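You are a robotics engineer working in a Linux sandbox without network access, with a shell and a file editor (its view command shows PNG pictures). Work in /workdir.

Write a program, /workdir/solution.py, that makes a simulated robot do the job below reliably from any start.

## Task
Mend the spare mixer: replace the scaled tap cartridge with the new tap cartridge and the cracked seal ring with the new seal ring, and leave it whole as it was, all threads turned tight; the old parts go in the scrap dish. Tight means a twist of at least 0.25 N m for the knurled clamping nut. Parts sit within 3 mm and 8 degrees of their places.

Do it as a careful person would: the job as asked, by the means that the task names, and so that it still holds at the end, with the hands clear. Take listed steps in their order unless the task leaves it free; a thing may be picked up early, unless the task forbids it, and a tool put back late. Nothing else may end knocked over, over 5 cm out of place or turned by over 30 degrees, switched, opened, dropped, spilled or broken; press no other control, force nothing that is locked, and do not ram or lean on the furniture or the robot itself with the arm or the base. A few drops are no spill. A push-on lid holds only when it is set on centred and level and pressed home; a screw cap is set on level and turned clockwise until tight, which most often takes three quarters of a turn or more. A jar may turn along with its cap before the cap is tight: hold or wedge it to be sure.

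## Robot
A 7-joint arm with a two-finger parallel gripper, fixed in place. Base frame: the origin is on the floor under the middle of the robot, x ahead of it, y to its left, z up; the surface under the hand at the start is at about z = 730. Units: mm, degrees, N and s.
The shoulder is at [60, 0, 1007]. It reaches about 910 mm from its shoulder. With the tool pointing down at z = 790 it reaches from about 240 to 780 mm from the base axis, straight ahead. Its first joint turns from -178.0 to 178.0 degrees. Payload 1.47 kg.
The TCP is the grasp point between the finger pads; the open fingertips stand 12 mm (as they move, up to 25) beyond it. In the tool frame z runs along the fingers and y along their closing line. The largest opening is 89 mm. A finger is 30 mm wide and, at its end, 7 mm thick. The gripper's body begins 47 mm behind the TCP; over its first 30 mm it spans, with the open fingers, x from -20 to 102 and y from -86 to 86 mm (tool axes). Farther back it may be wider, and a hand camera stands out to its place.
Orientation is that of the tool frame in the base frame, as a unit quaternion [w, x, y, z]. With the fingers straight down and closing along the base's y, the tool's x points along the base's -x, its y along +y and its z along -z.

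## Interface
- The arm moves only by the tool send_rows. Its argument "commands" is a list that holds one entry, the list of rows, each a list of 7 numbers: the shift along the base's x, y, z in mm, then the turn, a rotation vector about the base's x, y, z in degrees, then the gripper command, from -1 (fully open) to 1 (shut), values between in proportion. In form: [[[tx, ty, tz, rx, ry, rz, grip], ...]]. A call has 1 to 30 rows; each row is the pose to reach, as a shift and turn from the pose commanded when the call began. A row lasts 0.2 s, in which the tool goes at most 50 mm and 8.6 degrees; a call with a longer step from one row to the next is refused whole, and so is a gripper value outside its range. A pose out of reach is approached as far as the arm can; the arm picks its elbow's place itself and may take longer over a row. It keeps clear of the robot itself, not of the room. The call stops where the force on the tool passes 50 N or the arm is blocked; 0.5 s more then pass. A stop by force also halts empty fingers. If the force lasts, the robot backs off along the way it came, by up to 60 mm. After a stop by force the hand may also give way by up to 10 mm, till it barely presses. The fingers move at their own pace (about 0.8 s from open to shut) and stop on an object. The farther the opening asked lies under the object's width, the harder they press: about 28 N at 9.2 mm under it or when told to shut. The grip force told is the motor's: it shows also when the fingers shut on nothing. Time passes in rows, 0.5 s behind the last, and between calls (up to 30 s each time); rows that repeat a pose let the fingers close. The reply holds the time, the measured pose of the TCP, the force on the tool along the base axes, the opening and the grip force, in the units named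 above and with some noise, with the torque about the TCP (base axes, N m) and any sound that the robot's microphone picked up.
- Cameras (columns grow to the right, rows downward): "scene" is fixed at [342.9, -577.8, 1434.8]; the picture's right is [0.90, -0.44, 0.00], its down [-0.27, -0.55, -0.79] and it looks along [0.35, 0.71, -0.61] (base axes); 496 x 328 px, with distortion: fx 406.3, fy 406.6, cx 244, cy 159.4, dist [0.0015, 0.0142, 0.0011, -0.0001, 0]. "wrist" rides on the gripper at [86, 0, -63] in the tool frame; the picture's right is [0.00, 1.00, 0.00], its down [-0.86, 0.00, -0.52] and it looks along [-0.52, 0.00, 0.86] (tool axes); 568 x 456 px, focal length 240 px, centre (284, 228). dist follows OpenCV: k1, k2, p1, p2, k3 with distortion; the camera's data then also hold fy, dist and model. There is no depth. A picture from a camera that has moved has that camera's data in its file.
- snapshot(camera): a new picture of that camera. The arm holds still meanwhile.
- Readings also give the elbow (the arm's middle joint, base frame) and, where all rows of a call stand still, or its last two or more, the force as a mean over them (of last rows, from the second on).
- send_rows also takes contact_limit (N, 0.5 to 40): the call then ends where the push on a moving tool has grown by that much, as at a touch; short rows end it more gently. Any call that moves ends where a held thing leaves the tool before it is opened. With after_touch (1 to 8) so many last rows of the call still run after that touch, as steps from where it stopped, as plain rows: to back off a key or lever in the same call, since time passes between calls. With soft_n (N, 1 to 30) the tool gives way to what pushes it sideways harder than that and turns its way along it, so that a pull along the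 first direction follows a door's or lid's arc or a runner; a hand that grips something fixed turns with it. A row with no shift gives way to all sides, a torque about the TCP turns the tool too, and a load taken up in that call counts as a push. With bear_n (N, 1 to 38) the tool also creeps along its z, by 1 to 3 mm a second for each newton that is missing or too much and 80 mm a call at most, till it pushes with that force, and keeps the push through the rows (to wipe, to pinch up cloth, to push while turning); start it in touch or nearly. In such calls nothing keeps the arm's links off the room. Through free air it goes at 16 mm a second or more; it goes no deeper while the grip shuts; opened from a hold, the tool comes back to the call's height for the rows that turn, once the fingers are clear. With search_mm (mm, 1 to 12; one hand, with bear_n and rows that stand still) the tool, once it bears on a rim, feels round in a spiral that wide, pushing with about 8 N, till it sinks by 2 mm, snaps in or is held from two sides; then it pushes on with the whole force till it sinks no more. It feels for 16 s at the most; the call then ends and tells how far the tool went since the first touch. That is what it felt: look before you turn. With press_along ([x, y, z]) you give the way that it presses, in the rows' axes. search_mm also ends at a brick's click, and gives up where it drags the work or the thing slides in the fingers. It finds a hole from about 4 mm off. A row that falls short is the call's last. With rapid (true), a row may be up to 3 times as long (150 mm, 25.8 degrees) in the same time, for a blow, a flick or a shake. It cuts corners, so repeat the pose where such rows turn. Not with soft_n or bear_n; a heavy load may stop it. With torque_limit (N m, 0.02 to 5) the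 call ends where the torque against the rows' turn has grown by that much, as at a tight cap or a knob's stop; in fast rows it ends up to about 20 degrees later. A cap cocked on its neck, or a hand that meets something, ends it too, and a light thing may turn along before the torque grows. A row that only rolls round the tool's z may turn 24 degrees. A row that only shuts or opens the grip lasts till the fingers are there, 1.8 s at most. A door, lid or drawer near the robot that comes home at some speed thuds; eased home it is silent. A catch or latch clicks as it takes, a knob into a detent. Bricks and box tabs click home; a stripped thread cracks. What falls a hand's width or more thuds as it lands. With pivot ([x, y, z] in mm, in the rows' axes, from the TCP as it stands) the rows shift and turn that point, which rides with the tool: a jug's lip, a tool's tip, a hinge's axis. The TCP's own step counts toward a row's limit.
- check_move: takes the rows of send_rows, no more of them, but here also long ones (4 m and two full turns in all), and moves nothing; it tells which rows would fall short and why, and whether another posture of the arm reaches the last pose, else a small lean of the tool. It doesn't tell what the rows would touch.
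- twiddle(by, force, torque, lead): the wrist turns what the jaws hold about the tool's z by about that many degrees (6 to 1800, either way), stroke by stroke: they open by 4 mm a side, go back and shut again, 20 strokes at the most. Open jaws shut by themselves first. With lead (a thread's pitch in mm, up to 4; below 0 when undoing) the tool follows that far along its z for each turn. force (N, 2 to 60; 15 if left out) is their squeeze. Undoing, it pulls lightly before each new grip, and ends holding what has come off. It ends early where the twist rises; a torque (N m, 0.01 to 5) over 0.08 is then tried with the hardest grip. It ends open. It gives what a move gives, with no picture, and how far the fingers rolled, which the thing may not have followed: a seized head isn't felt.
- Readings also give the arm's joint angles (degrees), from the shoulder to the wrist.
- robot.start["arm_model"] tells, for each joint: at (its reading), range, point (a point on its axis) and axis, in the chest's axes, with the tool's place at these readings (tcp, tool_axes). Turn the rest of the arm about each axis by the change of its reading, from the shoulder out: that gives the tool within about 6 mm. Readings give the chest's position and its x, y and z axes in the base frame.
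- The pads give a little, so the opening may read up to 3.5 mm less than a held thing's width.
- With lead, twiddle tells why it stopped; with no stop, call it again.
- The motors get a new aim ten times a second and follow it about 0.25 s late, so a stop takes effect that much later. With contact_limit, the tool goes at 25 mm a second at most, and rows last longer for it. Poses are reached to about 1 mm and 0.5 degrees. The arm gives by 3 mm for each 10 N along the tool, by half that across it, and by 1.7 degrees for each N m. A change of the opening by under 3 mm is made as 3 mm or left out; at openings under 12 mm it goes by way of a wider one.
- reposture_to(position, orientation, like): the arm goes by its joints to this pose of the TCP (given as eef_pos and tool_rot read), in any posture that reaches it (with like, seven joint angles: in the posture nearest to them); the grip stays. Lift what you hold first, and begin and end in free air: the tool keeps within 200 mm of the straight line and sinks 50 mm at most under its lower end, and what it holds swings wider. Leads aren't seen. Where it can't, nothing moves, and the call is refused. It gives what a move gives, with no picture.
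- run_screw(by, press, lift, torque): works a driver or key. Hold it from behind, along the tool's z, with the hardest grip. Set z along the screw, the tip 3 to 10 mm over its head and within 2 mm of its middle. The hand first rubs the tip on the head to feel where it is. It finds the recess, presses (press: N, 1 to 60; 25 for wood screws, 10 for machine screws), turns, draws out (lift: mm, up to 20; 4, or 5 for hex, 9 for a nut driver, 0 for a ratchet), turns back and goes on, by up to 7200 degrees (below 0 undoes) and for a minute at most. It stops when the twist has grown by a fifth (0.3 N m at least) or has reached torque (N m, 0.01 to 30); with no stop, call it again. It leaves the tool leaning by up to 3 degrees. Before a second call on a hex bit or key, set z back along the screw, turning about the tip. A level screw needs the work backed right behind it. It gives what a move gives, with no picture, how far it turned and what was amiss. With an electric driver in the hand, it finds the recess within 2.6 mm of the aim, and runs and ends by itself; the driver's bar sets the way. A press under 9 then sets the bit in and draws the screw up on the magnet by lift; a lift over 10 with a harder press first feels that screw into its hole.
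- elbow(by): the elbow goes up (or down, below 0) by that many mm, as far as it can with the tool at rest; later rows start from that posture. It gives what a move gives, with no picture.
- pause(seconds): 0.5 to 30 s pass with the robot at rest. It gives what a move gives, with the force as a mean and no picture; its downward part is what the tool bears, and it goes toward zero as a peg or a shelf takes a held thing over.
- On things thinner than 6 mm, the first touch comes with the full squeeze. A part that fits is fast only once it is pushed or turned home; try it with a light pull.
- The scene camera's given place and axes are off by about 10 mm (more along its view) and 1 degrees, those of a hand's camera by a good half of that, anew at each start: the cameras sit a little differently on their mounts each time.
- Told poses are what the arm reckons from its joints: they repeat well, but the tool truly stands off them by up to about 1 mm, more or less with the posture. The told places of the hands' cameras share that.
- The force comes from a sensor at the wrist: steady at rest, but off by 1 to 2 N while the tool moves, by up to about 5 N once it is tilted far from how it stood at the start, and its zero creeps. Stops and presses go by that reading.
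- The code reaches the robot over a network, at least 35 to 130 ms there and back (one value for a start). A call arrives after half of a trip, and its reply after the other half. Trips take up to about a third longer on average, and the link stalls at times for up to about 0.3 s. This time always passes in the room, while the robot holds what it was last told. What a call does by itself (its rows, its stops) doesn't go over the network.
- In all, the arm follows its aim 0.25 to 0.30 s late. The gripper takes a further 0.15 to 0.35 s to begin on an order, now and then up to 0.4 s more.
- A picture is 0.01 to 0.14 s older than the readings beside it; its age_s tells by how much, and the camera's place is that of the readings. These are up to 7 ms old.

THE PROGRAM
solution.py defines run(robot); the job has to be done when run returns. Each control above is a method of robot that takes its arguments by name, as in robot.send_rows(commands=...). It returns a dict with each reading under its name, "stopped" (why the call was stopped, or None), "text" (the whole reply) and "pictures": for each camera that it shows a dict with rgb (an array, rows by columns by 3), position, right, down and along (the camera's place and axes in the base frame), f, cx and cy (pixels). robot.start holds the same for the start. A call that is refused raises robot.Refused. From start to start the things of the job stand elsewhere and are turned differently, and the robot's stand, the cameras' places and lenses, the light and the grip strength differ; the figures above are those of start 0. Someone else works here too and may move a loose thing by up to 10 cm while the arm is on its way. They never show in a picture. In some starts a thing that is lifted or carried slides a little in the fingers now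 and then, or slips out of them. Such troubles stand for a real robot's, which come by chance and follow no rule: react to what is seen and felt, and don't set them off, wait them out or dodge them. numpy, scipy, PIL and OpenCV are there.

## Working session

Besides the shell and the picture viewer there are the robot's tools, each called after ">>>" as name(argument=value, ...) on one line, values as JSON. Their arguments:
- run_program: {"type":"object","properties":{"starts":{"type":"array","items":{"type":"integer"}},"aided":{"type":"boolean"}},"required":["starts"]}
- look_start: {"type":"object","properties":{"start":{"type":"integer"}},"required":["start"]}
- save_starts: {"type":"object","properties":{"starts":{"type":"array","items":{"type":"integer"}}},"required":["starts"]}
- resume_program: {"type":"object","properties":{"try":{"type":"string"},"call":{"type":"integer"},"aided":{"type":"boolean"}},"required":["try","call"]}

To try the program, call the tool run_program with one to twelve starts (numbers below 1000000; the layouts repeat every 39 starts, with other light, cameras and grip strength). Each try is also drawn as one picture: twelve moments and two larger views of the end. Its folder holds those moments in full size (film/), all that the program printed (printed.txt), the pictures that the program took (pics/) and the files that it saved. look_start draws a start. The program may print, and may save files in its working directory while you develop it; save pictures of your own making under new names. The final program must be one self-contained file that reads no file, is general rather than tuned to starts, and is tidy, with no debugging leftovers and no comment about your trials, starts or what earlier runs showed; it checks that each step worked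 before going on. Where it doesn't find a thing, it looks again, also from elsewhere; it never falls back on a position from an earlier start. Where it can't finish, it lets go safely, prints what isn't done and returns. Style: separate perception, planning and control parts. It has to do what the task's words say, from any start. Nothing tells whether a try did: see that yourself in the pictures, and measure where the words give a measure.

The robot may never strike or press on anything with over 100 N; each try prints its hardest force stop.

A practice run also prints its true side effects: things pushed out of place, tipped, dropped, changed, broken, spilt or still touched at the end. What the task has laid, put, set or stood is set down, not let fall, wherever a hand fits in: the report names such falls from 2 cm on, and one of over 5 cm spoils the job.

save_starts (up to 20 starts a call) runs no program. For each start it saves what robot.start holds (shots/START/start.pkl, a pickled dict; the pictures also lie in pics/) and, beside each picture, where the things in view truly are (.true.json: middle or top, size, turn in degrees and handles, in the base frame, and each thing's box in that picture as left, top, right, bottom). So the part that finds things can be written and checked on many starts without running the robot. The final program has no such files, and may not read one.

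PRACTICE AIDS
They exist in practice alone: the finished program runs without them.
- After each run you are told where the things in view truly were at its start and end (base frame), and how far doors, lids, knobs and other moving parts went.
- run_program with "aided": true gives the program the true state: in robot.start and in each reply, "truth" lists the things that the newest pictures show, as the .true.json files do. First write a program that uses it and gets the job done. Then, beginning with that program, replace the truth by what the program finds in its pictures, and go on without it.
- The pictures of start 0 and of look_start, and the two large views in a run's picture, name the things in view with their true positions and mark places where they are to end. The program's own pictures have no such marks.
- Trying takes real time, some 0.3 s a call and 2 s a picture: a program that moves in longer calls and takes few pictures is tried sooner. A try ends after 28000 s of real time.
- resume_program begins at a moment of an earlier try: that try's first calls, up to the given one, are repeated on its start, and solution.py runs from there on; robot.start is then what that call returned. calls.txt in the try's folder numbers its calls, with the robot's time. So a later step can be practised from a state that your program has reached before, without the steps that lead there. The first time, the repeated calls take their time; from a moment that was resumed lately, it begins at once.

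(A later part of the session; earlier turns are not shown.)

```bash
cd /workdir; grep -n -i "slip\|nowhere\|nut" runs/096_start6/trace.txt | cut -c1-190 | sed -n 1,90p
```

```text
25:  40     TROUBLE Lost the part slipped out of the fingers at [ 354.  -471.5  923.7] w 0.0
33:  56  take_off clamping nut
34:  56   grasp clamping nut
44: 101     locate clamping nut [101] 0.56 [ 240.6 -400.7  741.5] yaw -150 tilt 0 | err [-0.4  0.3 -0.5] truth yaw -35 tilt 0 0.1s
114: 189     TROUBLE Lost the part slipped out of the fingers at [ 370.4 -343.6  839.2] w 0.0
144: 238  fit_nut
145: 238   take clamping nut
148: 242     locate clamping nut [242] 0.56 [ 240.5 -400.3  741.5] yaw -150 tilt 0 | err [-0.5  0.7 -0.5] truth yaw -35 tilt 0 0.1s
149: 242    grasp clamping nut
152: 250     INDUCED DROP ['clamping nut'] [ 396.5 -477.9  932.1] w 0.0
153: 250     TROUBLE Lost the part slipped out of the fingers at [ 396.5 -477.9  932.1] w 0.0
155: 253  fit_nut
156: 253   found_by_mixer clamping nut
157: 259    on mixer clamping nut [255, 257, 259] -0.16 [ 438.1 -497.6  849.6] yaw -135 tilt 14 | err [ 89.1 -64.6 107.6] truth yaw 119 tilt 180 bad 3.3s
158: 259    locate clamping nut [255, 257, 259] 0.03/0.10/0.07 none 3.5s
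159: 262    locate clamping nut [262] 0.04/0.11/0.05 none 0.8s
160: 264    locate clamping nut [264] 0.04/0.16/0.05 [ 359.2 -426.2  753.4] yaw 76 tilt 90 | err [10.2  6.8 11.4] truth yaw 119 tilt 180 BADEST 1.3s
162: 275    locate clamping nut [272, 275] 0.03/0.21/0.03 [ 350.5 -421.2  753.4] yaw -96 tilt 90 | err [ 1.5 11.8 11.4] truth yaw 119 tilt 180 BADEST 3.2s
165: 288    locate clamping nut [284, 288] 0.00/0.13/0.01 none 3.2s
166: 294    locate clamping nut [291, 294] 0.02/0.16/0.09 [ 354.2 -423.8  753.4] yaw -144 tilt 90 | err [ 5.2  9.2 11.4] truth yaw 119 tilt 180 BADEST 2.5s
168: 305    locate clamping nut [302, 305] 0.00/0.02/0.03 none 1.5s
169: 309    locate clamping nut [307, 309] 0.00/0.18/0.06 [ 349.9 -422.6  753.4] yaw 84 tilt 90 | err [ 0.9 10.4 11.4] truth yaw 119 tilt 180 BADEST 2.0s
173: 322    locate clamping nut [318, 322] 0.01/0.04/0.02 none 1.8s
174: 326    locate clamping nut [324, 326] 0.01/0.22/0.08 [ 339.4 -422.9  753.4] yaw -72 tilt 90 | err [-9.6 10.1 11.4] truth yaw 119 tilt 180 BADEST 2.3s
177: 338    locate clamping nut [335, 338] 0.03/0.21/0.11 [ 361.7 -401.2  753.4] yaw 61 tilt 90 2.0s
181: 351    locate clamping nut [347, 351] 0.01/0.19/0.06 [ 316.1 -424.   753.4] yaw -13 tilt 90 | err [-32.9   9.   11.4] truth yaw 119 tilt 180 BADEST 1.3s
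183: 358     propped clamping nut 0.15 [ 343.  -429.8  755.2] yaw 148 tilt 60 | err [-6.   3.2 13.2] truth yaw 119 tilt 180 bad 2.8s
186: 364    locate clamping nut [360, 364] 0.06/0.06/0.07 none 1.1s
188: 370    locate clamping nut [367, 370] 0.04/0.16/0.06 none 2.0s
189: 370    TROUBLE Trouble the clamping nut is nowhere to be seen at [  90.7 -693.2  909.5] w 63.6
190: 370   found_by_mixer clamping nut
191: 376    on mixer clamping nut [372, 374, 376] -0.18 [ 439.4 -505.6  852.2] yaw -139 tilt 27 | err [ 90.4 -72.6 110.2] truth yaw 119 tilt 180 bad 2.9s
192: 376    locate clamping nut [372, 374, 376] 0.02/-1.00/0.06 none 2.9s
193: 376  fit_nut
194: 376   found_by_mixer clamping nut
195: 381    on mixer clamping nut [377, 379, 381] -0.15 [ 438.3 -497.4  849.4] yaw -135 tilt 14 | err [ 89.3 -64.4 107.4] truth yaw 119 tilt 180 bad 2.8s
196: 381    locate clamping nut [377, 379, 381] 0.03/-1.00/0.04 none 2.5s
197: 385    locate clamping nut [385] 0.04/0.14/0.07 none 0.6s
198: 387    locate clamping nut [387] 0.03/0.17/0.06 [ 360.6 -424.3  753.4] yaw -108 tilt 90 | err [11.6  8.7 11.4] truth yaw 119 tilt 180 BADEST 1.0s
200: 398    locate clamping nut [395, 398] 0.03/0.20/0.03 [ 350.3 -421.4  753.4] yaw -96 tilt 90 | err [ 1.3 11.6 11.4] truth yaw 119 tilt 180 BADEST 2.1s
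202: 410    locate clamping nut [406, 410] 0.00/0.13/0.01 none 2.9s
203: 415    locate clamping nut [412, 415] 0.00/0.16/0.12 [ 354.9 -426.5  753.4] yaw 49 tilt 90 | err [ 5.9  6.5 11.4] truth yaw 119 tilt 180 BADEST 2.5s
206: 428    locate clamping nut [424, 428] 0.05/0.03/0.08 none 1.8s
207: 432    locate clamping nut [430, 432] 0.00/0.18/0.05 [ 350.3 -422.6  753.4] yaw 83 tilt 90 | err [ 1.3 10.4 11.4] truth yaw 119 tilt 180 BADEST 2.2s
211: 444    locate clamping nut [441, 444] 0.01/0.04/0.05 none 1.7s
212: 448    locate clamping nut [446, 448] 0.01/0.22/0.07 [ 338.2 -423.1  753.4] yaw -73 tilt 90 | err [-10.8   9.9  11.4] truth yaw 119 tilt 180 BADEST 2.1s
216: 461    locate clamping nut [457, 461] 0.06/0.26/0.18 [ 332.  -420.2  753.4] yaw 157 tilt 90 1.8s
222: 475    locate clamping nut [470, 475] 0.01/0.20/0.07 [ 333.  -427.4  753.4] yaw -14 tilt 90 | err [-16.    5.6  11.4] truth yaw 119 tilt 180 BADEST 1.3s
225: 487    locate clamping nut [483, 487] 0.05/0.08/0.05 none 1.5s
227: 493    locate clamping nut [490, 493] 0.03/0.13/0.06 none 1.4s
228: 493    TROUBLE Trouble the clamping nut is nowhere to be seen at [  91.1 -693.9  909.2] w 63.6
229: 493   found_by_mixer clamping nut
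230: 499    on mixer clamping nut [495, 497, 499] -0.17 [ 438.2 -502.2  851.5] yaw -134 tilt 18 | err [ 89.2 -69.2 109.5] truth yaw 119 tilt 180 bad 3.0s
231: 499    locate clamping nut [495, 497, 499] 0.04/0.09/0.05 none 2.8s
232: 499  fit_nut
233: 499   found_by_mixer clamping nut
234: 504    on mixer clamping nut [500, 502, 504] -0.14 [ 438.  -497.6  849.2] yaw -135 tilt 14 | err [ 89.  -64.6 107.2] truth yaw 119 tilt 180 bad 2.7s
235: 504    locate clamping nut [500, 502, 504] 0.03/0.10/0.05 none 2.8s
237: 508    locate clamping nut [508] 0.04/0.10/0.05 none 0.6s
238: 510    locate clamping nut [510] 0.04/0.17/0.06 [ 360.8 -423.7  753.4] yaw -107 tilt 90 | err [11.8  9.3 11.4] truth yaw 119 tilt 180 BADEST 0.8s
240: 521    locate clamping nut [518, 521] 0.03/0.19/0.09 [ 350.3 -421.6  753.4] yaw -96 tilt 90 | err [ 1.3 11.4 11.4] truth yaw 119 tilt 180 BADEST 2.6s
243: 533    locate clamping nut [530, 533] 0.00/0.12/0.01 none 2.8s
244: 538    locate clamping nut [535, 538] 0.00/0.15/0.07 none 2.3s
245: 542    locate clamping nut [540, 542] 0.06/0.20/0.09 [ 363.3 -425.   753.4] yaw -145 tilt 90 | err [14.3  8.  11.4] truth yaw 119 tilt 180 BADEST 2.0s
248: 553    locate clamping nut [551, 553] 0.00/0.19/0.05 [ 349.9 -421.8  753.4] yaw 84 tilt 90 | err [ 0.9 11.2 11.4] truth yaw 119 tilt 180 BADEST 1.8s
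252: 567    locate clamping nut [563, 567] 0.01/0.03/0.01 none 1.9s
253: 571    locate clamping nut [569, 571] 0.01/0.22/0.07 [ 339.1 -423.2  753.4] yaw 107 tilt 90 | err [-9.9  9.8 11.4] truth yaw 119 tilt 180 BADEST 2.2s
257: 583    locate clamping nut [580, 583] 0.05/0.22/0.01 [ 355.5 -415.9  753.4] yaw -109 tilt 90 1.9s
263: 597    locate clamping nut [592, 597] 0.01/0.18/0.07 [ 316.5 -425.1  753.4] yaw 168 tilt 90 | err [-32.5   7.9  11.4] truth yaw 119 tilt 180 BADEST 1.8s
264: 603     propped clamping nut 0.14 [ 342.2 -430.8  755.3] yaw 91 tilt 61 | err [-6.8  2.2 13.3] truth yaw 119 tilt 180 bad 3.6s
267: 609    locate clamping nut [605, 609] 0.02/0.15/0.05 none 1.7s
269: 615    locate clamping nut [612, 615] 0.04/0.04/0.04 none 2.2s
270: 615    TROUBLE Trouble the clamping nut is nowhere to be seen at [  91.3 -694.6  909.3] w 63.6
271: 615   found_by_mixer clamping nut
272: 621    on mixer clamping nut [617, 619, 621] -0.17 [ 439.8 -496.6  852.2] yaw -137 tilt 15 | err [ 90.8 -63.6 110.2] truth yaw 119 tilt 180 bad 3.0s
273: 621    locate clamping nut [617, 619, 621] 0.02/-0.00/0.04 none 3.2s
274: 621  fit_nut
275: 621   found_by_mixer clamping nut
276: 626    on mixer clamping nut [622, 624, 626] -0.15 [ 438.3 -497.8  849.2] yaw -135 tilt 13 | err [ 89.3 -64.8 107.2] truth yaw 119 tilt 180 bad 3.1s
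277: 626    locate clamping nut [622, 624, 626] 0.02/-1.00/0.05 none 2.9s
279: 630    locate clamping nut [630] 0.05/0.10/0.03 none 0.7s
280: 632    locate clamping nut [632] 0.04/0.18/0.07 [ 360.7 -424.4  753.4] yaw -108 tilt 90 | err [11.7  8.6 11.4] truth yaw 119 tilt 180 BADEST 0.9s
282: 643    locate clamping nut [640, 643] 0.03/0.18/0.08 [ 350.  -421.3  753.4] yaw -97 tilt 90 | err [ 1.  11.7 11.4] truth yaw 119 tilt 180 BADEST 2.4s
284: 654    locate clamping nut [651, 654] 0.00/0.12/0.01 none 2.5s
286: 660    locate clamping nut [656, 660] 0.00/0.15/0.08 none 2.6s
287: 664    locate clamping nut [662, 664] 0.01/0.15/0.03 none 1.7s
289: 669    locate clamping nut [667, 669] 0.00/0.21/0.03 [ 350.  -420.4  753.4] yaw -88 tilt 90 | err [ 1.  12.6 11.4] truth yaw 119 tilt 180 BADEST 2.0s
292: 680    locate clamping nut [677, 680] 0.01/0.09/0.01 none 2.2s
293: 684    locate clamping nut [682, 684] 0.01/0.23/0.07 [ 340.1 -423.   753.4] yaw -73 tilt 90 2.5s
295: 694    locate clamping nut [692, 694] 0.06/0.22/0.08 [ 355.5 -415.5  753.4] yaw -108 tilt 90 | err [ 6.5 17.5 11.4] truth yaw 119 tilt 180 BADEST 2.0s
```

```bash
cd /workdir; cat src/6_skills.py
```

```text
# =====================================================================================
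# Skills
# =====================================================================================

class Fitter:
    """Looks, takes, carries and puts, and keeps the world up to date as it goes."""

    def __init__(self, robot):
        self.arm, self.world = Arm(robot), World()
        self.first_sight = robot.start["pictures"]["wrist"], self.arm.tool, self.arm.width
        self.camera = Camera(*self.first_sight[:2])
        self.load, self.grip, self.shoves = {}, None, Counter()

    # ----- moving and looking -----

    def hand(self):
        return hand_points(self.arm.width, self.load.items())

    def head_for(self, goal):
        self.arm.follow(route(self.arm.aim, self.arm.roll, goal, self.hand(), self.world.known()))
        self.check_grip()

    def go(self, goal):
        """Bring the hand to a pose in free air."""
        arm = self.arm
        for _ in range(4):
            if arm.is_at(goal):
                return
            if arm.tool[2, 3] > TABLE + 130 and apart(arm.tool, goal) > 60:
                arm.raise_elbow()
                if arm.is_twisted:
                    self.head_for(high_lookout(heading(arm.tool[:3, 3]), 0))
                    if arm.tool[2, 3] > TABLE + 340:
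                        arm.untwist()
            self.head_for(goal)
        if not arm.is_at(goal, 2.5):
            self.world.misses.append(goal)
            raise Trouble("the arm does not get where it should")

    def look(self):
        return self.camera.view(self.arm.picture(), self.arm.tool, self.arm.width, self.load.items())

    def look_at(self, points, distance, bearing=None):
        """Take a picture of the points; the bearing is the camera's, seen from them."""
        def cost(tool, towards):
            aside = 0.0 if bearing is None else abs(wrap(heading(towards) - bearing))
            way = abs(posture(tool).roll - self.arm.roll) + np.linalg.norm(towards)
            return aside + 0.1 * way + 50 * self.world.misses_at(tool)
        self.go(viewpoint(points, distance, self.camera.mount, self.hand(), self.world.known(), cost))
        return self.look()

    def look_round(self, place, distance, bearings):
        """Pictures of a place from bearings that are counted from its far side."""
        bearings = sorted(bearings, reverse=self.arm.roll < 0)
        return [self.look_at(place[None], distance, heading(place - SHOULDER_AT) + bearing)
                for bearing in bearings]

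    def look_round_mixer(self, bearings=(-135, -50, 50, 135)):
        return self.look_round(apply(self.world.mixer.pose, (30, 0, 100)), 230, bearings)

    # ----- finding -----

    def survey(self):
        """Find the mixer from high up, then from close by, and then the card behind it."""
        world, arm, camera = self.world, self.arm, self.camera
        middle = heading(self.first_sight[1][:3, 3]) / 2
        if world.known():
            self.go(high_lookout(middle, np.copysign(125, arm.roll)))
        camera.mount = camera.told_mount
        for thing in world.things:
            thing.pose = None
        views = [camera.view(*self.first_sight)]
        for bearing in (middle, middle - 30, middle + 30):
            for roll in np.copysign(125, arm.roll) * np.array((1, -1)):
                arm.follow([line(arm.aim, high_lookout(bearing, roll), arm.roll)])
                views.append(self.look())
            guess, score = search_table(world.whole, views, world)
            if score >= 0.15:
                break
        else:
            world.mistakes.clear()
            raise Trouble("the mixer is nowhere to be seen")
        world.assembled_at(camera.calibrate(world.whole.shape, guess, views))
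        world.card.pose = search_card(views, world).pose
        close = self.look_round_mixer()
        facing = max((world.mixer.pose @ turn(0, 0, yaw) for yaw in (0, 180)),
                     key=lambda pose: likeness(world.whole, pose, views + close, [], blur=1.2)[0])
        world.assembled_at(camera.calibrate(world.whole.shape, facing, views + close))
        if likeness(world.whole, world.mixer.pose, close, [])[0] < LIKELY:
            world.mistakes.append((world.whole, guess))
            raise Trouble("the mixer does not look as it should")
        world.card.pose = search_card(views, world).pose
        return close

    def sighted(self, thing, views):
        """Update a loose thing's pose from the pictures, and tell whether they show it."""
        for seen in locate(thing, views, self.world):
            if seen.score >= PLAIN or thing.pose is not None and is_near(seen.pose, thing.pose, 15, 60):
                self.world.place(thing, seen.pose)
                return True
            if self.confirmed(thing, seen):
                return True
        return False

    def confirmed(self, thing, seen):
        """Have a close look at a sighting, with an open mind as to how the thing lies; tell whether it convinces."""
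        world, place = self.world, apply(seen.pose, thing.centre)
        with contextlib.suppress(NoWay):
            views = self.look_round(place, 130 + thing.radius, (-100, 0, 100))
            closer = best_of([search_table(thing, views, world, place), sighting_near(thing, seen.pose, views, world)])
            if closer.score < PLAIN:
                closer = best_of([closer, propped_sighting(thing, place, views, world)])
            if closer.score >= CONVINCING:
                world.place(thing, closer.pose)
                return True
            world.leads.setdefault(thing, []).append(closer)
        world.mistakes.append((thing, seen.pose))
        return False

    def find(self, thing, views=()):
        """Find a loose thing: in the pictures at hand, where it was last, and then all over the table.

        If no sighting convinces, the best one has to do.
        """
        world = self.world
        if views and self.sighted(thing, views):
            return
        for place, distance, bearings in hunting_grounds(thing, world):
            with contextlib.suppress(NoWay):
                views = self.look_round(place, distance, bearings)
                if any(self.confirmed(thing, seen) for seen in locate(thing, views, world, HINT)):
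                    return
        world.mistakes.clear()
        pose, score = best_of(world.leads.pop(thing, []))
        if score < LIKELY:
            raise Trouble(f"the {thing.name} is nowhere to be seen")
        world.place(thing, pose)

    def find_rib(self, cartridge):
        """Look at a standing cartridge's sides, one after the other, until its rib shows."""
        views, tried, others = [], [], self.world.around(cartridge)
        for _ in range(5):
            views.append(self.look_at(cartridge.points[::20], 170, tried[-1] if tried else None))
            before = cartridge.pose
            self.find(cartridge, views[-1:])
            if apart(before, cartridge.pose) > 8:
                views, tried = views[-1:], []
            self.sighted(cartridge, views)
            cartridge.pose, contrast = keyed_pose(cartridge, views, others)
            sides = [cartridge.pose @ turn(0, 0, side) for side in SIDES]
            unseen = [heading(-pose[:3, 1]) for pose in sides if rib_contrast(pose, views, others) is None]
            unseen = [side for side in unseen if all(abs(wrap(side - bearing)) > 45 for bearing in tried)]
            if contrast > 0.55 or not unseen:
                return
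            tried.append(unseen[0])

    def found_on_cartridge(self, ring, cartridge):
        """See how a ring sits round a standing cartridge, and tell whether it is there."""
        world, views, fixed = self.world, [], self.world.on_mixer(cartridge)
        expected = None if ring_height(ring, cartridge) is None else heading(ring.middle - cartridge.middle)
        ring.pose = None
        for bearings in ((-70, 70), (0,), (140,)):
            views += self.look_round(apply(cartridge.pose, (0, 0, 35)), 160, bearings)
            if not fixed:
                self.sighted(cartridge, views)
            elif ring_is_seated(world.mixer, views):
                world.note_seated(ring)
                return True
            perches = HOOKED + (ON_NECK if fixed else ON_FLOOR)
            pose, score = ring_on(cartridge.pose, ring, perches, expected, views, world.around())
            if score >= SURE:
                world.place(ring, pose)
                return True
        return False

    def found_by_mixer(self, part):
        """Look for a part on top of the mixer and round its foot, and tell whether it is there."""
        world = self.world
        yaw = heading((world.mixer.pose if part.pose is None else part.pose)[:3, 0])
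        views = self.look_round(apply(world.mixer.pose, (0, 0, 130)), 190, (-100, 0, 100))
        part.pose = None
        if world.partner(part) and ring_is_seated(world.mixer, views):
            world.note_seated(part)
            return True
        above, below = pose_on_mixer(part, yaw, views, world), best_of(locate(part, views, world, HINT))
        if below.score > above.score and self.confirmed(part, below):
            return True
        if world.partner(part):
            there = above.score >= SURE and apart(above.pose, world.seat(part)) >= 4
        else:
            there = above.score >= HINT
        if there:
            world.place(part, above.pose)
        return there

    def retrieve(self, part):
        """Find a part that is astray: round its cartridge, on the mixer, or on the table."""
        world, cartridge = self.world, self.world.partner(part)
        if part not in world.astray:
            return

        def fell_on(thing, height):
            away = part.last_place - thing.pose[:3, 3]
            return away[2] > height and np.hypot(*away[:2]) < 100
        if (cartridge and cartridge.pose is not None and tilt_of(cartridge.pose) < 20
                and fell_on(cartridge, 0) and self.found_on_cartridge(part, cartridge)):
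            return
        if not (fell_on(world.mixer, 90) and self.found_by_mixer(part)):
            try:
                self.find(part)
            except Trouble:
                if not self.found_by_mixer(part):
                    raise

    # ----- taking -----

    def check_grip(self):
        if self.load and self.arm.width < max(self.grip.width - 5, 1.5):
            raise Lost("the fingers are empty")

    def grasp(self, part, grip, tool):
        """Close the fingers on a part that is known to be where the tool pose expects it."""
        entry = backed_off(tool, part, grip.opening)
        self.arm.open(grip.opening)
        self.go(entry)
        self.arm.feel(tool, 5, 3.0)
        if self.arm.is_at(tool, 4.5):
            self.arm.shut()
            if abs(self.arm.width - grip.width) < 3.5:
                self.load, self.grip, part.pose = {part: hold_of(part, grip, self.arm.tool)}, grip, None
                self.shoves[part] = 0
                return
            self.arm.open(grip.opening)
        self.arm.feel(entry, 10, 4.0)
        self.world.mistakes.append((part, part.pose))
        self.world.misses.append(tool)
        self.world.doubt(part, part.pose)
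        raise Trouble(f"the fingers did not get hold of the {part.name}")

    def grasp_in_place(self, part, grip):
        """Take hold of a part that is on the mixer: along its axis, unless it leans too far for that."""
        world = self.world
        plans = ((grip, tool) for _, tool in grasps(part, grip, (0,), world))
        slanting = (transfer(part, free_spots(part, world, rest), world) for rest in part.rests)
        plan = next(filter(None, itertools.chain(plans, slanting if tilt_of(part.pose) > 10 else ())), None)
        if plan is None:
            world.doubt(part, part.pose)
            raise Trouble(f"the hand can't get at the {part.name}")
        self.grasp(part, *plan)

    def take(self, part, goals, identify=None):
        """Pick a loose part up so that it can go to one of the goals; tell whether there is such a way.

        Where its turn takes several looks to identify, or seems different at each look, the turn that
        was planned with holds for as long as the part stays in its place.
        """
        for looks in range(4):
            plan = transfer(part, goals, self.world)
            if plan is None:
                return False
            (grip, tool), planned = plan, part.pose
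            self.arm.open(grip.opening)
            self.go(low_lookout(backed_off(tool, part, grip.opening), self.hand(), self.world.known()))
            self.find(part, [self.look()])
            if (identify or looks > 1) and apart(planned, part.pose) < 4:
                part.pose = shift((part.pose - planned)[:3, 3]) @ planned
            if is_near(planned, part.pose, 6, 12):
                self.grasp(part, grip, part.pose @ inverse(planned) @ tool)
                self.lift_clear()
                return True
            if identify:
                identify(part)
        raise Trouble(f"the {part.name} does not stay in its place")

    def shove(self, part):
        """Push a loose part that can't be taken as it lies, farther each time; tell whether there is a way."""
        arm, world, planned = self.arm, self.world, part.pose
        self.shoves[part] += 1
        plan = shoving(part, world, 30 * self.shoves[part])
        if plan is None:
            return False
        arm.shut()
        self.go(low_lookout(plan[0], self.hand(), world.known()))
        self.find(part, [self.look()])
        if is_near(planned, part.pose, 6, 12):
            entry, start, end = (shift((part.pose - planned)[:3, 3]) @ tool for tool in plan)
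            self.go(entry)
            if arm.feel(start, 8, 3.0):
                arm.feel(end, 8, 3.0)
            gone = shift((arm.tool - start)[:3, 3] * (1, 1, 0))
            arm.feel(shift(-6 * unit((end - start)[:3, 3])) @ gone @ entry, 10, 4.0)
            world.doubt(part, gone @ part.pose)
            self.go(low_lookout(arm.aim, self.hand(), world.known()))
            part.pose = None
            self.find(part, [self.look()])
        return True

    def lift_clear(self):
        """Raise what is held out of whatever it stood in, and work it loose where it catches."""
        arm = self.arm
        clear = shift(0, 0, 12) @ arm.aim
        if self.world.off_axis(clear[:3, 3]) < 45:
            clear = over_stack(clear, self.load.items(), self.world)
        for _ in range(5):
            if arm.feel(clear, 8, 3.0) or not arm.stopped:
                self.check_grip()
                return
            arm.wriggle(10)
        raise Trouble("what the hand holds is stuck")

    def check_hold(self, view):
        """See whether the part has slid in the fingers; the handle also shows how far it has rolled."""
        (part, hold), others = next(iter(self.load.items())), self.world.around()
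        pose = held_pose(part, self.arm.tool, hold, view, others).pose
        if part is self.world.handle:
            seen = handle_near(part, pose, ANYHOW, [view], others)
            if seen.score > SURE:
                pose = pose @ turn(0, 0, heading((inverse(pose) @ seen.pose)[:3, 0]))
        slide = inverse(self.arm.tool) @ pose @ inverse(hold)
        self.load = {thing: slide @ held for thing, held in self.load.items()}

    def regrip(self, roll):
        """Take a new grip on a part that stays where it is, with the wrist at this roll."""
        self.arm.open(self.grip.width + 11)
        self.arm.spin(self.arm.roll - roll)
        self.arm.shut()
        self.check_grip()

    def let_go(self):
        """Give up the hold: set down whatever is still between the fingers, and get the hand clear."""
        arm, world, load, self.load = self.arm, self.world, self.load, {}
        arm.pause()
        for part, hold in load.items():
            world.doubt(part, arm.tool @ hold)
            part.pose = part.pose if world.on_mixer(part) else None
        if arm.width > 2.5:
            with contextlib.suppress(Lost):
                arm.feel(shift(0, 0, TABLE - lowest(arm.aim, self.hand())) @ arm.aim, 3, 3.0)
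        arm.open(self.grip.opening)
        arm.feel(pulled_in(arm.aim @ shift(0, 0, -40)), 10, 4.0)

    # ----- putting -----

    def tool_for(self, goal):
        """The tool pose that has the held part at the goal."""
        return goal @ inverse(next(iter(self.load.values())))

    def choose_goal(self, goals):
        part, hold = next(iter(self.load.items()))
        return best_goal(part, self.grip, inverse(hold), goals, self.world)[1]

    def release(self, opening=None):
        """Let go of what is held and draw the hand back."""
        tool, load, self.load = self.arm.tool, self.load, {}
        for thing, hold in load.items():
            self.world.doubt(thing, tool @ hold)
        self.arm.open(opening or self.grip.opening)
        self.arm.feel(backed_off(self.arm.aim, next(iter(load)), self.grip.opening), 10, 4.0)

    def put(self, goals):
        """Set the held part down at the best of the goals that the function gives; tell whether it can."""
        part, world = next(iter(self.load)), self.world
        for slack in (10, 10, 20, 20):
            goal = self.choose_goal(goals())
            if goal is None:
                return False
            self.go(low_lookout(shift(0, 0, 30) @ self.tool_for(goal), self.hand(), world.known()))
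            view, dish = self.look(), world.dish.pose
            self.check_hold(view)
            if world.within_dish(goal[:3, 3]) > 0:
                self.find(world.dish, [view])
                if not is_near(dish, world.dish.pose, 5, 5):
                    continue
            tool = self.tool_for(goal)
            self.go(shift(0, 0, 30) @ tool)
            free = (self.arm.feel(shift(0, 0, 10) @ tool, 4, 3.0)
                    and self.arm.feel(shift(0, 0, -12) @ tool, 3, 1.0))
            if not free and self.arm.tool[2, 3] < tool[2, 3] + slack:
                self.release()
                part.pose = None if part.poised and tilt_of(goal) > 30 else goal
                self.find(part, [self.look()])
                return True
            self.lift_clear()
            self.review()
        raise Trouble(f"the {part.name} can't be set down")

    def park(self):
        """Set the held part down on the open table: upright if the hold allows, at the worst as it hangs."""
        part, hold = next(iter(self.load.items()))
        for rest in (*part.rests, part.laid(DOWN @ shift(-hold[:3, 3]) @ hold)):
            if self.put(lambda: free_spots(part, self.world, rest)):
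                return
        raise Lost(f"there is no place to reach with the {part.name}")

    def review(self):
        """Look anew at all that lies loose."""
        views = self.look_round_mixer()
        for thing in self.world.loose():
            self.sighted(thing, views)

    # ----- fitting -----

    def set_on(self, goals, slack, force, width):
        """Lower the held part to within the slack of a goal on the mixer; give the tool pose that has it there.

        Where it does not go on, it is put aside for a fresh grip.
        """
        part = next(iter(self.load))
        for _ in range(2):
            goal = self.choose_goal(goals)
            if goal is None:
                break
            self.go(over_stack(self.tool_for(goal), self.load.items(), self.world))
            self.check_hold(self.look())
            tool = self.tool_for(goal)
            self.go(over_stack(tool, self.load.items(), self.world))
            if self.lower_onto(tool, slack, force, width):
                return tool
            self.lift_clear()
        self.park()
        raise Trouble(f"the {part.name} does not go on the mixer")

    def sink(self, tool, force=4.0):
        """Go straight down to a touch; give how far that is short of the tool pose."""
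        self.arm.feel(shift(0, 0, tool[2, 3] - 3 - self.arm.aim[2, 3]) @ self.arm.aim, force)
        return self.arm.tool[2, 3] - tool[2, 3]

    def lower_onto(self, tool, slack, force, width):
        """Lower the held part to within the slack of its place, feeling for the way where it sticks."""
        for _ in range(3):
            if self.sink(tool) <= slack:
                return True
            self.arm.search(force, width)
        return self.arm.tool[2, 3] - tool[2, 3] <= slack

    def hop_down(self, tool):
        """Lower a ring round a loose cartridge, which a push would drag: where it catches, try beside."""
        across = unit(tool[:3, 0] * (1, 1, 0))
        for x, y in ((2, 0), (-2, 0), (0, 1.8), (0, -1.8), (4, 0), (-4, 0), (0, 0)):
            if self.sink(tool, 2.5) < 10:
                return
            self.arm.lift(4)
            height = self.arm.aim[2, 3] - tool[2, 3]
            self.arm.move(line(self.arm.aim, shift(x * across + y * np.cross(UP, across) + height * UP) @ tool))

    def key_in(self, tool):
        """Press a cartridge that sits on its rib and turn it, until the rib drops into its slot."""
        arm, stops = self.arm, 0
        arm.lift(-5, 1.0)
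        for sweep in (-12, *18 * [21]):
            if arm.roll < -140:
                arm.lift(5)
                self.regrip(arm.roll + 270)
                arm.lift(-5, 1.0)
            pressed_at = arm.tool[2, 3]
            stops = 0 if arm.spin(sweep, step=0.7, torque_limit=0.2) else stops + 1
            if stops:
                arm.spin(-2.5 * np.sign(sweep))
            if stops == 2 or arm.tool[2, 3] < pressed_at - 1.5:
                break
            if stops:
                arm.lift(pressed_at - arm.tool[2, 3] - 3.5, 1.0)
        self.sink(tool)

    def way_down(self, ring, cartridge):
        """The plan for leading a ring down the cartridge that it is caught on, if there is one."""
        world = self.world
        bottom = world.seat(ring)[2, 3] if world.on_mixer(cartridge) else cartridge.pose[2, 3] + RING_DROP
        return levelling(ring.pose, cartridge.pose, bottom, world.known(ring, cartridge), 1)

    def lead_down(self, ring, cartridge):
        """Take a ring that is caught on a cartridge from outside, level it and lead it down."""
        plan = self.way_down(ring, cartridge)
        if plan is None:
            self.world.doubt(ring, ring.pose)
            raise Trouble(f"the hand can't get at the {ring.name}")
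        _, tool, *way, last = plan[1]
        self.grasp(ring, ROUND_GRIP, tool)
        for station in way:
            self.arm.move(line(self.arm.aim, station, step=3.0, turning=4.0))
        if self.world.on_mixer(cartridge):
            self.lower_onto(last, 2.5, 5, 2.5)
        else:
            self.hop_down(last)
        self.release()
```

```bash
cd /workdir; sed -n 150,186p runs/096_start6/trace.txt | cut -c1-190; cat dev/show.py; python3 dev/show.py 3 1 096_start6:264,266,268,270,309,326
```

```text
 246     held w 46.8 [ 241.  -400.5  757.4] lean 0 j7 -14/-5
 247   set_on
 250     INDUCED DROP ['clamping nut'] [ 396.5 -477.9  932.1] w 0.0
 250     TROUBLE Lost the part slipped out of the fingers at [ 396.5 -477.9  932.1] w 0.0
 250  let_go
 253  fit_nut
 253   found_by_mixer clamping nut
 259    on mixer clamping nut [255, 257, 259] -0.16 [ 438.1 -497.6  849.6] yaw -135 tilt 14 | err [ 89.1 -64.6 107.6] truth yaw 119 tilt 180 bad 3.3s
 259    locate clamping nut [255, 257, 259] 0.03/0.10/0.07 none 3.5s
 262    locate clamping nut [262] 0.04/0.11/0.05 none 0.8s
 264    locate clamping nut [264] 0.04/0.16/0.05 [ 359.2 -426.2  753.4] yaw 76 tilt 90 | err [10.2  6.8 11.4] truth yaw 119 tilt 180 BADEST 1.3s
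 270     confirmed False 0.02/-1.00/0.12/0.15 none
 275    locate clamping nut [272, 275] 0.03/0.21/0.03 [ 350.5 -421.2  753.4] yaw -96 tilt 90 | err [ 1.5 11.8 11.4] truth yaw 119 tilt 180 BADEST 3.2s
 281     confirmed False 0.17/-1.00/0.07/0.14 none
 285       * elbow {'by': 200} [ 188.3 -530.5  909.5] F [-0.2  0.1 -0.3] w 63.6 j -50 -30 66 out of reach, approached as far as the arm can: row 1
 288    locate clamping nut [284, 288] 0.00/0.13/0.01 none 3.2s
 294    locate clamping nut [291, 294] 0.02/0.16/0.09 [ 354.2 -423.8  753.4] yaw -144 tilt 90 | err [ 5.2  9.2 11.4] truth yaw 119 tilt 180 BADEST 2.5s
 300     confirmed False 0.01/-1.00/0.09/0.13 none
 305    locate clamping nut [302, 305] 0.00/0.02/0.03 none 1.5s
 309    locate clamping nut [307, 309] 0.00/0.18/0.06 [ 349.9 -422.6  753.4] yaw 84 tilt 90 | err [ 0.9 10.4 11.4] truth yaw 119 tilt 180 BADEST 2.0s
 310        * elbow {'by': 200} [ 297.  -283.3  909.6] F [-0.2  0.   0. ] w 63.6 j -15 -34 -55 out of reach, approached as far as the arm can: row 1
 316     confirmed False 0.03/-1.00/0.06/0.16 none
 319       * elbow {'by': 200} [ 185.7 -679.7  909.9] F [-0.2  0.2 -0.2] w 63.6 j -74 -12 52 out of reach, approached as far as the arm can: row 1
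 322    locate clamping nut [318, 322] 0.01/0.04/0.02 none 1.8s
 326    locate clamping nut [324, 326] 0.01/0.22/0.08 [ 339.4 -422.9  753.4] yaw -72 tilt 90 | err [-9.6 10.1 11.4] truth yaw 119 tilt 180 BADEST 2.3s
 333     confirmed False 0.02/0.14/0.09/0.15 none
 336       * elbow {'by': 200} [468.4 -46.7 909.2] F [-0.2  0.3 -0.2] w 63.6 j -47 39 -73 out of reach, approached as far as the arm can: row 1
 338    locate clamping nut [335, 338] 0.03/0.21/0.11 [ 361.7 -401.2  753.4] yaw 61 tilt 90 2.0s
 339        * elbow {'by': 200} [ 440.5 -160.   909.2] F [ 0.   0.5 -0.4] w 63.6 j -63 39 62 out of reach, approached as far as the arm can: row 1
 345     confirmed False 0.01/0.15/0.02/0.06 none
 348       * elbow {'by': 200} [  98.4 -313.9  909.1] F [ 0.   0.4 -0.3] w 63.6 j -99 15 -76 out of reach, approached as far as the arm can: row 1
 351    locate clamping nut [347, 351] 0.01/0.19/0.06 [ 316.1 -424.   753.4] yaw -13 tilt 90 | err [-32.9   9.   11.4] truth yaw 119 tilt 180 BADEST 1.3s
 352        * elbow {'by': 200} [ -20.6 -300.9  909.3] F [-0.2  0.3 -0.2] w 63.6 j -135 29 60 out of reach, approached as far as the arm can: row 1
 358     propped clamping nut 0.15 [ 343.  -429.8  755.2] yaw 148 tilt 60 | err [-6.   3.2 13.2] truth yaw 119 tilt 180 bad 2.8s
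 358     confirmed False 0.01/0.13/0.06/0.08 none
 361       * elbow {'by': 200} [654.  -41.1 909.9] F [-0.1  0.3 -0.2] w 63.6 j -25 27 -71 out of reach, approached as far as the arm can: row 1
 364    locate clamping nut [360, 364] 0.06/0.06/0.07 none 1.1s
# show.py cols k run:call[,call..][:half] ...   overlay of the beliefs held at the next picture
exec(open('/workdir/dev/lib.py').read())
cols,k=int(sys.argv[1]),float(sys.argv[2]); ims=[]
for a in sys.argv[3:]:
    run,calls,*h=a.split(':'); L=Log(run)
    for c in map(int,calls.split(',')):
        w=L.world(c); v=L.view(c,w)
        items=[] if os.environ.get('BARE') else w.around()+[(t.shape,v.tool@hh) for t,hh in v.load]
        if h: ims.append(draw(v,items,apply(v.tool,(0,0,float(h[1]) if len(h)>1 else 40)),int(h[0]),k))
        else: ims.append(draw(v,items,None,0,k))
sheet(ims,cols)
```

```bash
cd /workdir; cat src/2_shapes.py | sed -n 200,358p
```

```text
        if 10 < tilt_of(pose) < 170:
            return range(-180, 180, 12)
        return range(-(self.period // 20) * 10, (self.period + 1) // 2, 10)

    @property
    def middle(self):
        return apply(self.pose, self.centre)

    @property
    def points(self):
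        return apply(self.pose, self.skin)


def gaps(points, things, limit):
    """Each point's distance to the nearest of the things, up to a limit."""
    gap = np.full(len(points), float(limit))
    for thing in things:
        near = np.flatnonzero(((points - thing.middle) ** 2).sum(axis=1) < (thing.radius + limit) ** 2)
        for solid in thing.shape if len(near) else ():
            local = apply(inverse(thing.pose @ solid.pose), points[near])
            gap[near] = np.minimum(gap[near], solid.distance(local))
    return gap


class World:
    """All that is known of the table and of what is on it."""

    def __init__(self):
        stand = lattice((-40, -32, 32, 40), (-32, -16, 0, 16, 32), (38.6,))
        paper = apply(turn(0, CARD_LEAN, 0), lattice((0,), range(-195, 196, 30), (15, 50, 90)))
        tray = lattice(range(-66, 67, 22), range(-45, 46, 18), (DISH_FLOOR,))
        rubber = circles((22, 0), (23.6, 4), (22, 8))
        shell = circles((16, 40.6), (20, 38.7), (26.6, 20), (26.6, 8), (18, 29.3))
        on_side, on_head, on_rib = turn(0, 90, 0), turn(180, 0, 0), turn(-90, 0, 0) @ turn(0, 0, 150)
        on_lever, lever_up = ([turn(0, dip, 0) @ turn(side, 0, 0) for side in (90, -90)] for dip in (8.7, -60))
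        keyed = dict(grips=[BODY_GRIP, STEM_GRIP], seat=92, period=90, tumbles=[on_rib])
        self.mixer = Thing("mixer", mixer_shape(), "blue", stand)
        self.card = Thing("card", card_shape(), "grey", paper)
        self.dish = Thing("scrap dish", dish_shape(), "red", tray, period=180)
        self.handle = Thing("handle", handle_shape(), "chrome", (),
                            [HANDLE_GRIP, high_up(HANDLE_GRIP, 12), *FACE_GRIPS, SKIRT_GRIP], 146,
                            tumbles=[*on_lever, on_head], poised=[turn(42, 0, 0), turn(-42, 0, 0), *lever_up])
        self.dome = Thing("dome cover", dome_shape(), "chrome", shell,
                          [DOME_GRIP, high_up(DOME_GRIP, 16)], 104, tumbles=[on_side, on_head])
        self.nut = Thing("clamping nut", nut_shape(), "brass", circles((23.4, 12), (18, 23)),
                         [NUT_GRIP, high_up(NUT_GRIP, 13)], 111, tumbles=[on_side, on_head])
        self.old_cartridge = Thing("scaled cartridge", cartridge_shape(), "mottled",
                                   circles((17.3, 12), (17.3, 30), (15, SHOULDER), (12, 45), (6, 50)), **keyed)
        self.new_cartridge = Thing("new cartridge", cartridge_shape(), "blue",
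                                   circles((17.3, 30), (15, SHOULDER)), **keyed)
        self.old_ring = Thing("cracked ring", ring_shape(), "plain", (), [WALL_GRIP], 102, tumbles=[on_side])
        self.new_ring = Thing("new ring", ring_shape(), "dark", rubber, [WALL_GRIP], 102, tumbles=[on_side])
        self.things = list(vars(self).values())
        outer = [solid for part in (self.dome, self.handle)
                 for solid in placed(part.shape, shift(0, 0, part.seat))]
        self.whole = Thing("whole mixer", mixer_shape() + outer, "blue", stand)
        self.astray = set()
        self.mistakes, self.misses, self.leads = [], [], {}

    def assembled_at(self, pose):
        self.mixer.pose = pose
        for part in (self.handle, self.dome, self.nut, self.old_ring, self.old_cartridge):
            self.note_seated(part)

    def note_seated(self, part):
        part.pose = None
        self.place(part, self.seat(part))

    def place(self, thing, pose):
        """Note where a thing is.  It has turned no more than it must have; a dish takes its contents along."""
        if thing.pose is not None and max(tilt_of(pose), tilt_of(thing.pose)) < 45:
            turned = wrap(heading(pose[:3, 0]) - heading(thing.pose[:3, 0]))
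            pose = pose @ turn(0, 0, -thing.period * round(turned / thing.period))
        if thing is self.dish and thing.pose is not None:
            for part in filter(self.in_dish, self.known(thing)):
                self.place(part, pose @ inverse(thing.pose) @ part.pose)
        thing.pose, thing.last_place = pose, apply(pose, thing.centre)
        self.astray.discard(thing)
        self.leads.pop(thing, None)

    def doubt(self, part, pose):
        """Note that a part has to be looked for, which was last at this pose."""
        self.place(part, pose)
        self.astray.add(part)

    def misses_at(self, tool):
        """How often the hand has failed at about this pose."""
        return sum(is_near(tool, miss, 120, 20) for miss in self.misses)

    def supposing(self, part, pose):
        """Copies of a part and of the world, in which it has this pose."""
        moved, world = copy.copy(part), copy.copy(self)
        moved.pose, world.things = pose, [moved if thing is part else thing for thing in self.things]
        return moved, world

    def partner(self, ring):
        """The cartridge that a ring goes with; None for other things."""
        return {self.old_ring: self.old_cartridge, self.new_ring: self.new_cartridge}.get(ring)

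    def known(self, *left_out):
        return [thing for thing in self.things if thing.pose is not None and thing not in left_out]

    def around(self, *left_out):
        """The shapes and poses of the other things."""
        return [(thing.shape, thing.pose) for thing in self.known(*left_out)]

    def seat(self, part):
        return self.mixer.pose @ shift(0, 0, part.seat)

    def is_seated(self, part):
        return part.pose is not None and apart(part.pose, self.seat(part)) < 4 and tilt_of(part.pose) < 8

    def off_axis(self, point):
        """The level distance from the mixer's axis."""
        return float(np.linalg.norm((point - self.mixer.pose[:3, 3])[:2]))

    def on_mixer(self, thing):
        if thing is self.mixer or thing.pose is None:
            return thing is self.mixer
        return self.off_axis(thing.pose[:3, 3]) < 40 and thing.pose[2, 3] > TABLE + 80

    def stack(self):
        """The mixer and the parts that are on it."""
        return [thing for thing in self.known() if self.on_mixer(thing)]

    def loose(self):
        return [thing for thing in self.known(self.card) if not self.on_mixer(thing)]

    def in_dish(self, thing):
        return thing.pose is not None and self.within_dish(thing.middle) > 3 and thing.middle[2] < TABLE + 60

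    def within_dish(self, points):
        """How far inside the dish's walls the points are, seen from above."""
        if self.dish.pose is None:
            return np.full(np.shape(points)[:-1], -np.inf)
        return ((77.5, 57.5) - np.abs(apply(inverse(self.dish.pose), points)[..., :2])).min(axis=-1)

    def within_area(self, points):
        """How far the points are inside the work area: round the mixer, and about within reach."""
        reach = np.linalg.norm((points - SHOULDER_AT)[..., :2], axis=-1)
        inside = np.minimum(930 - reach, 2 * (reach - 230))
        if self.mixer.pose is None:
            return inside
        return np.minimum(inside, WORK_RADIUS - np.linalg.norm((points - self.mixer.pose[:3, 3])[..., :2], axis=-1))

    def floor_at(self, point):
        return TABLE + DISH_FLOOR * float(self.within_dish(point) > 0)

    def has_room(self, thing, pose):
        """Whether a thing can lie like this: on the table, not inside another, and not ruled out."""
        middle = apply(pose, thing.centre)
        if sum(other is thing and is_near(pose, false, 12, 15) for other, false in self.mistakes) > 1:
            return False
        rings, cartridges = (self.old_ring, self.new_ring), (self.old_cartridge, self.new_cartridge)
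        nested = rings if thing in cartridges else cartridges if thing in rings else ()
        others = [other for other in self.known(thing, *nested)
                  if not (thing is self.dish and self.in_dish(other))]
        return (self.within_area(middle) > (150 if thing is self.whole else 0)
                and gaps(apply(pose, thing.skin), others, 1).min() > -5 and gaps(middle[None], others, 1)[0] > -3)
```

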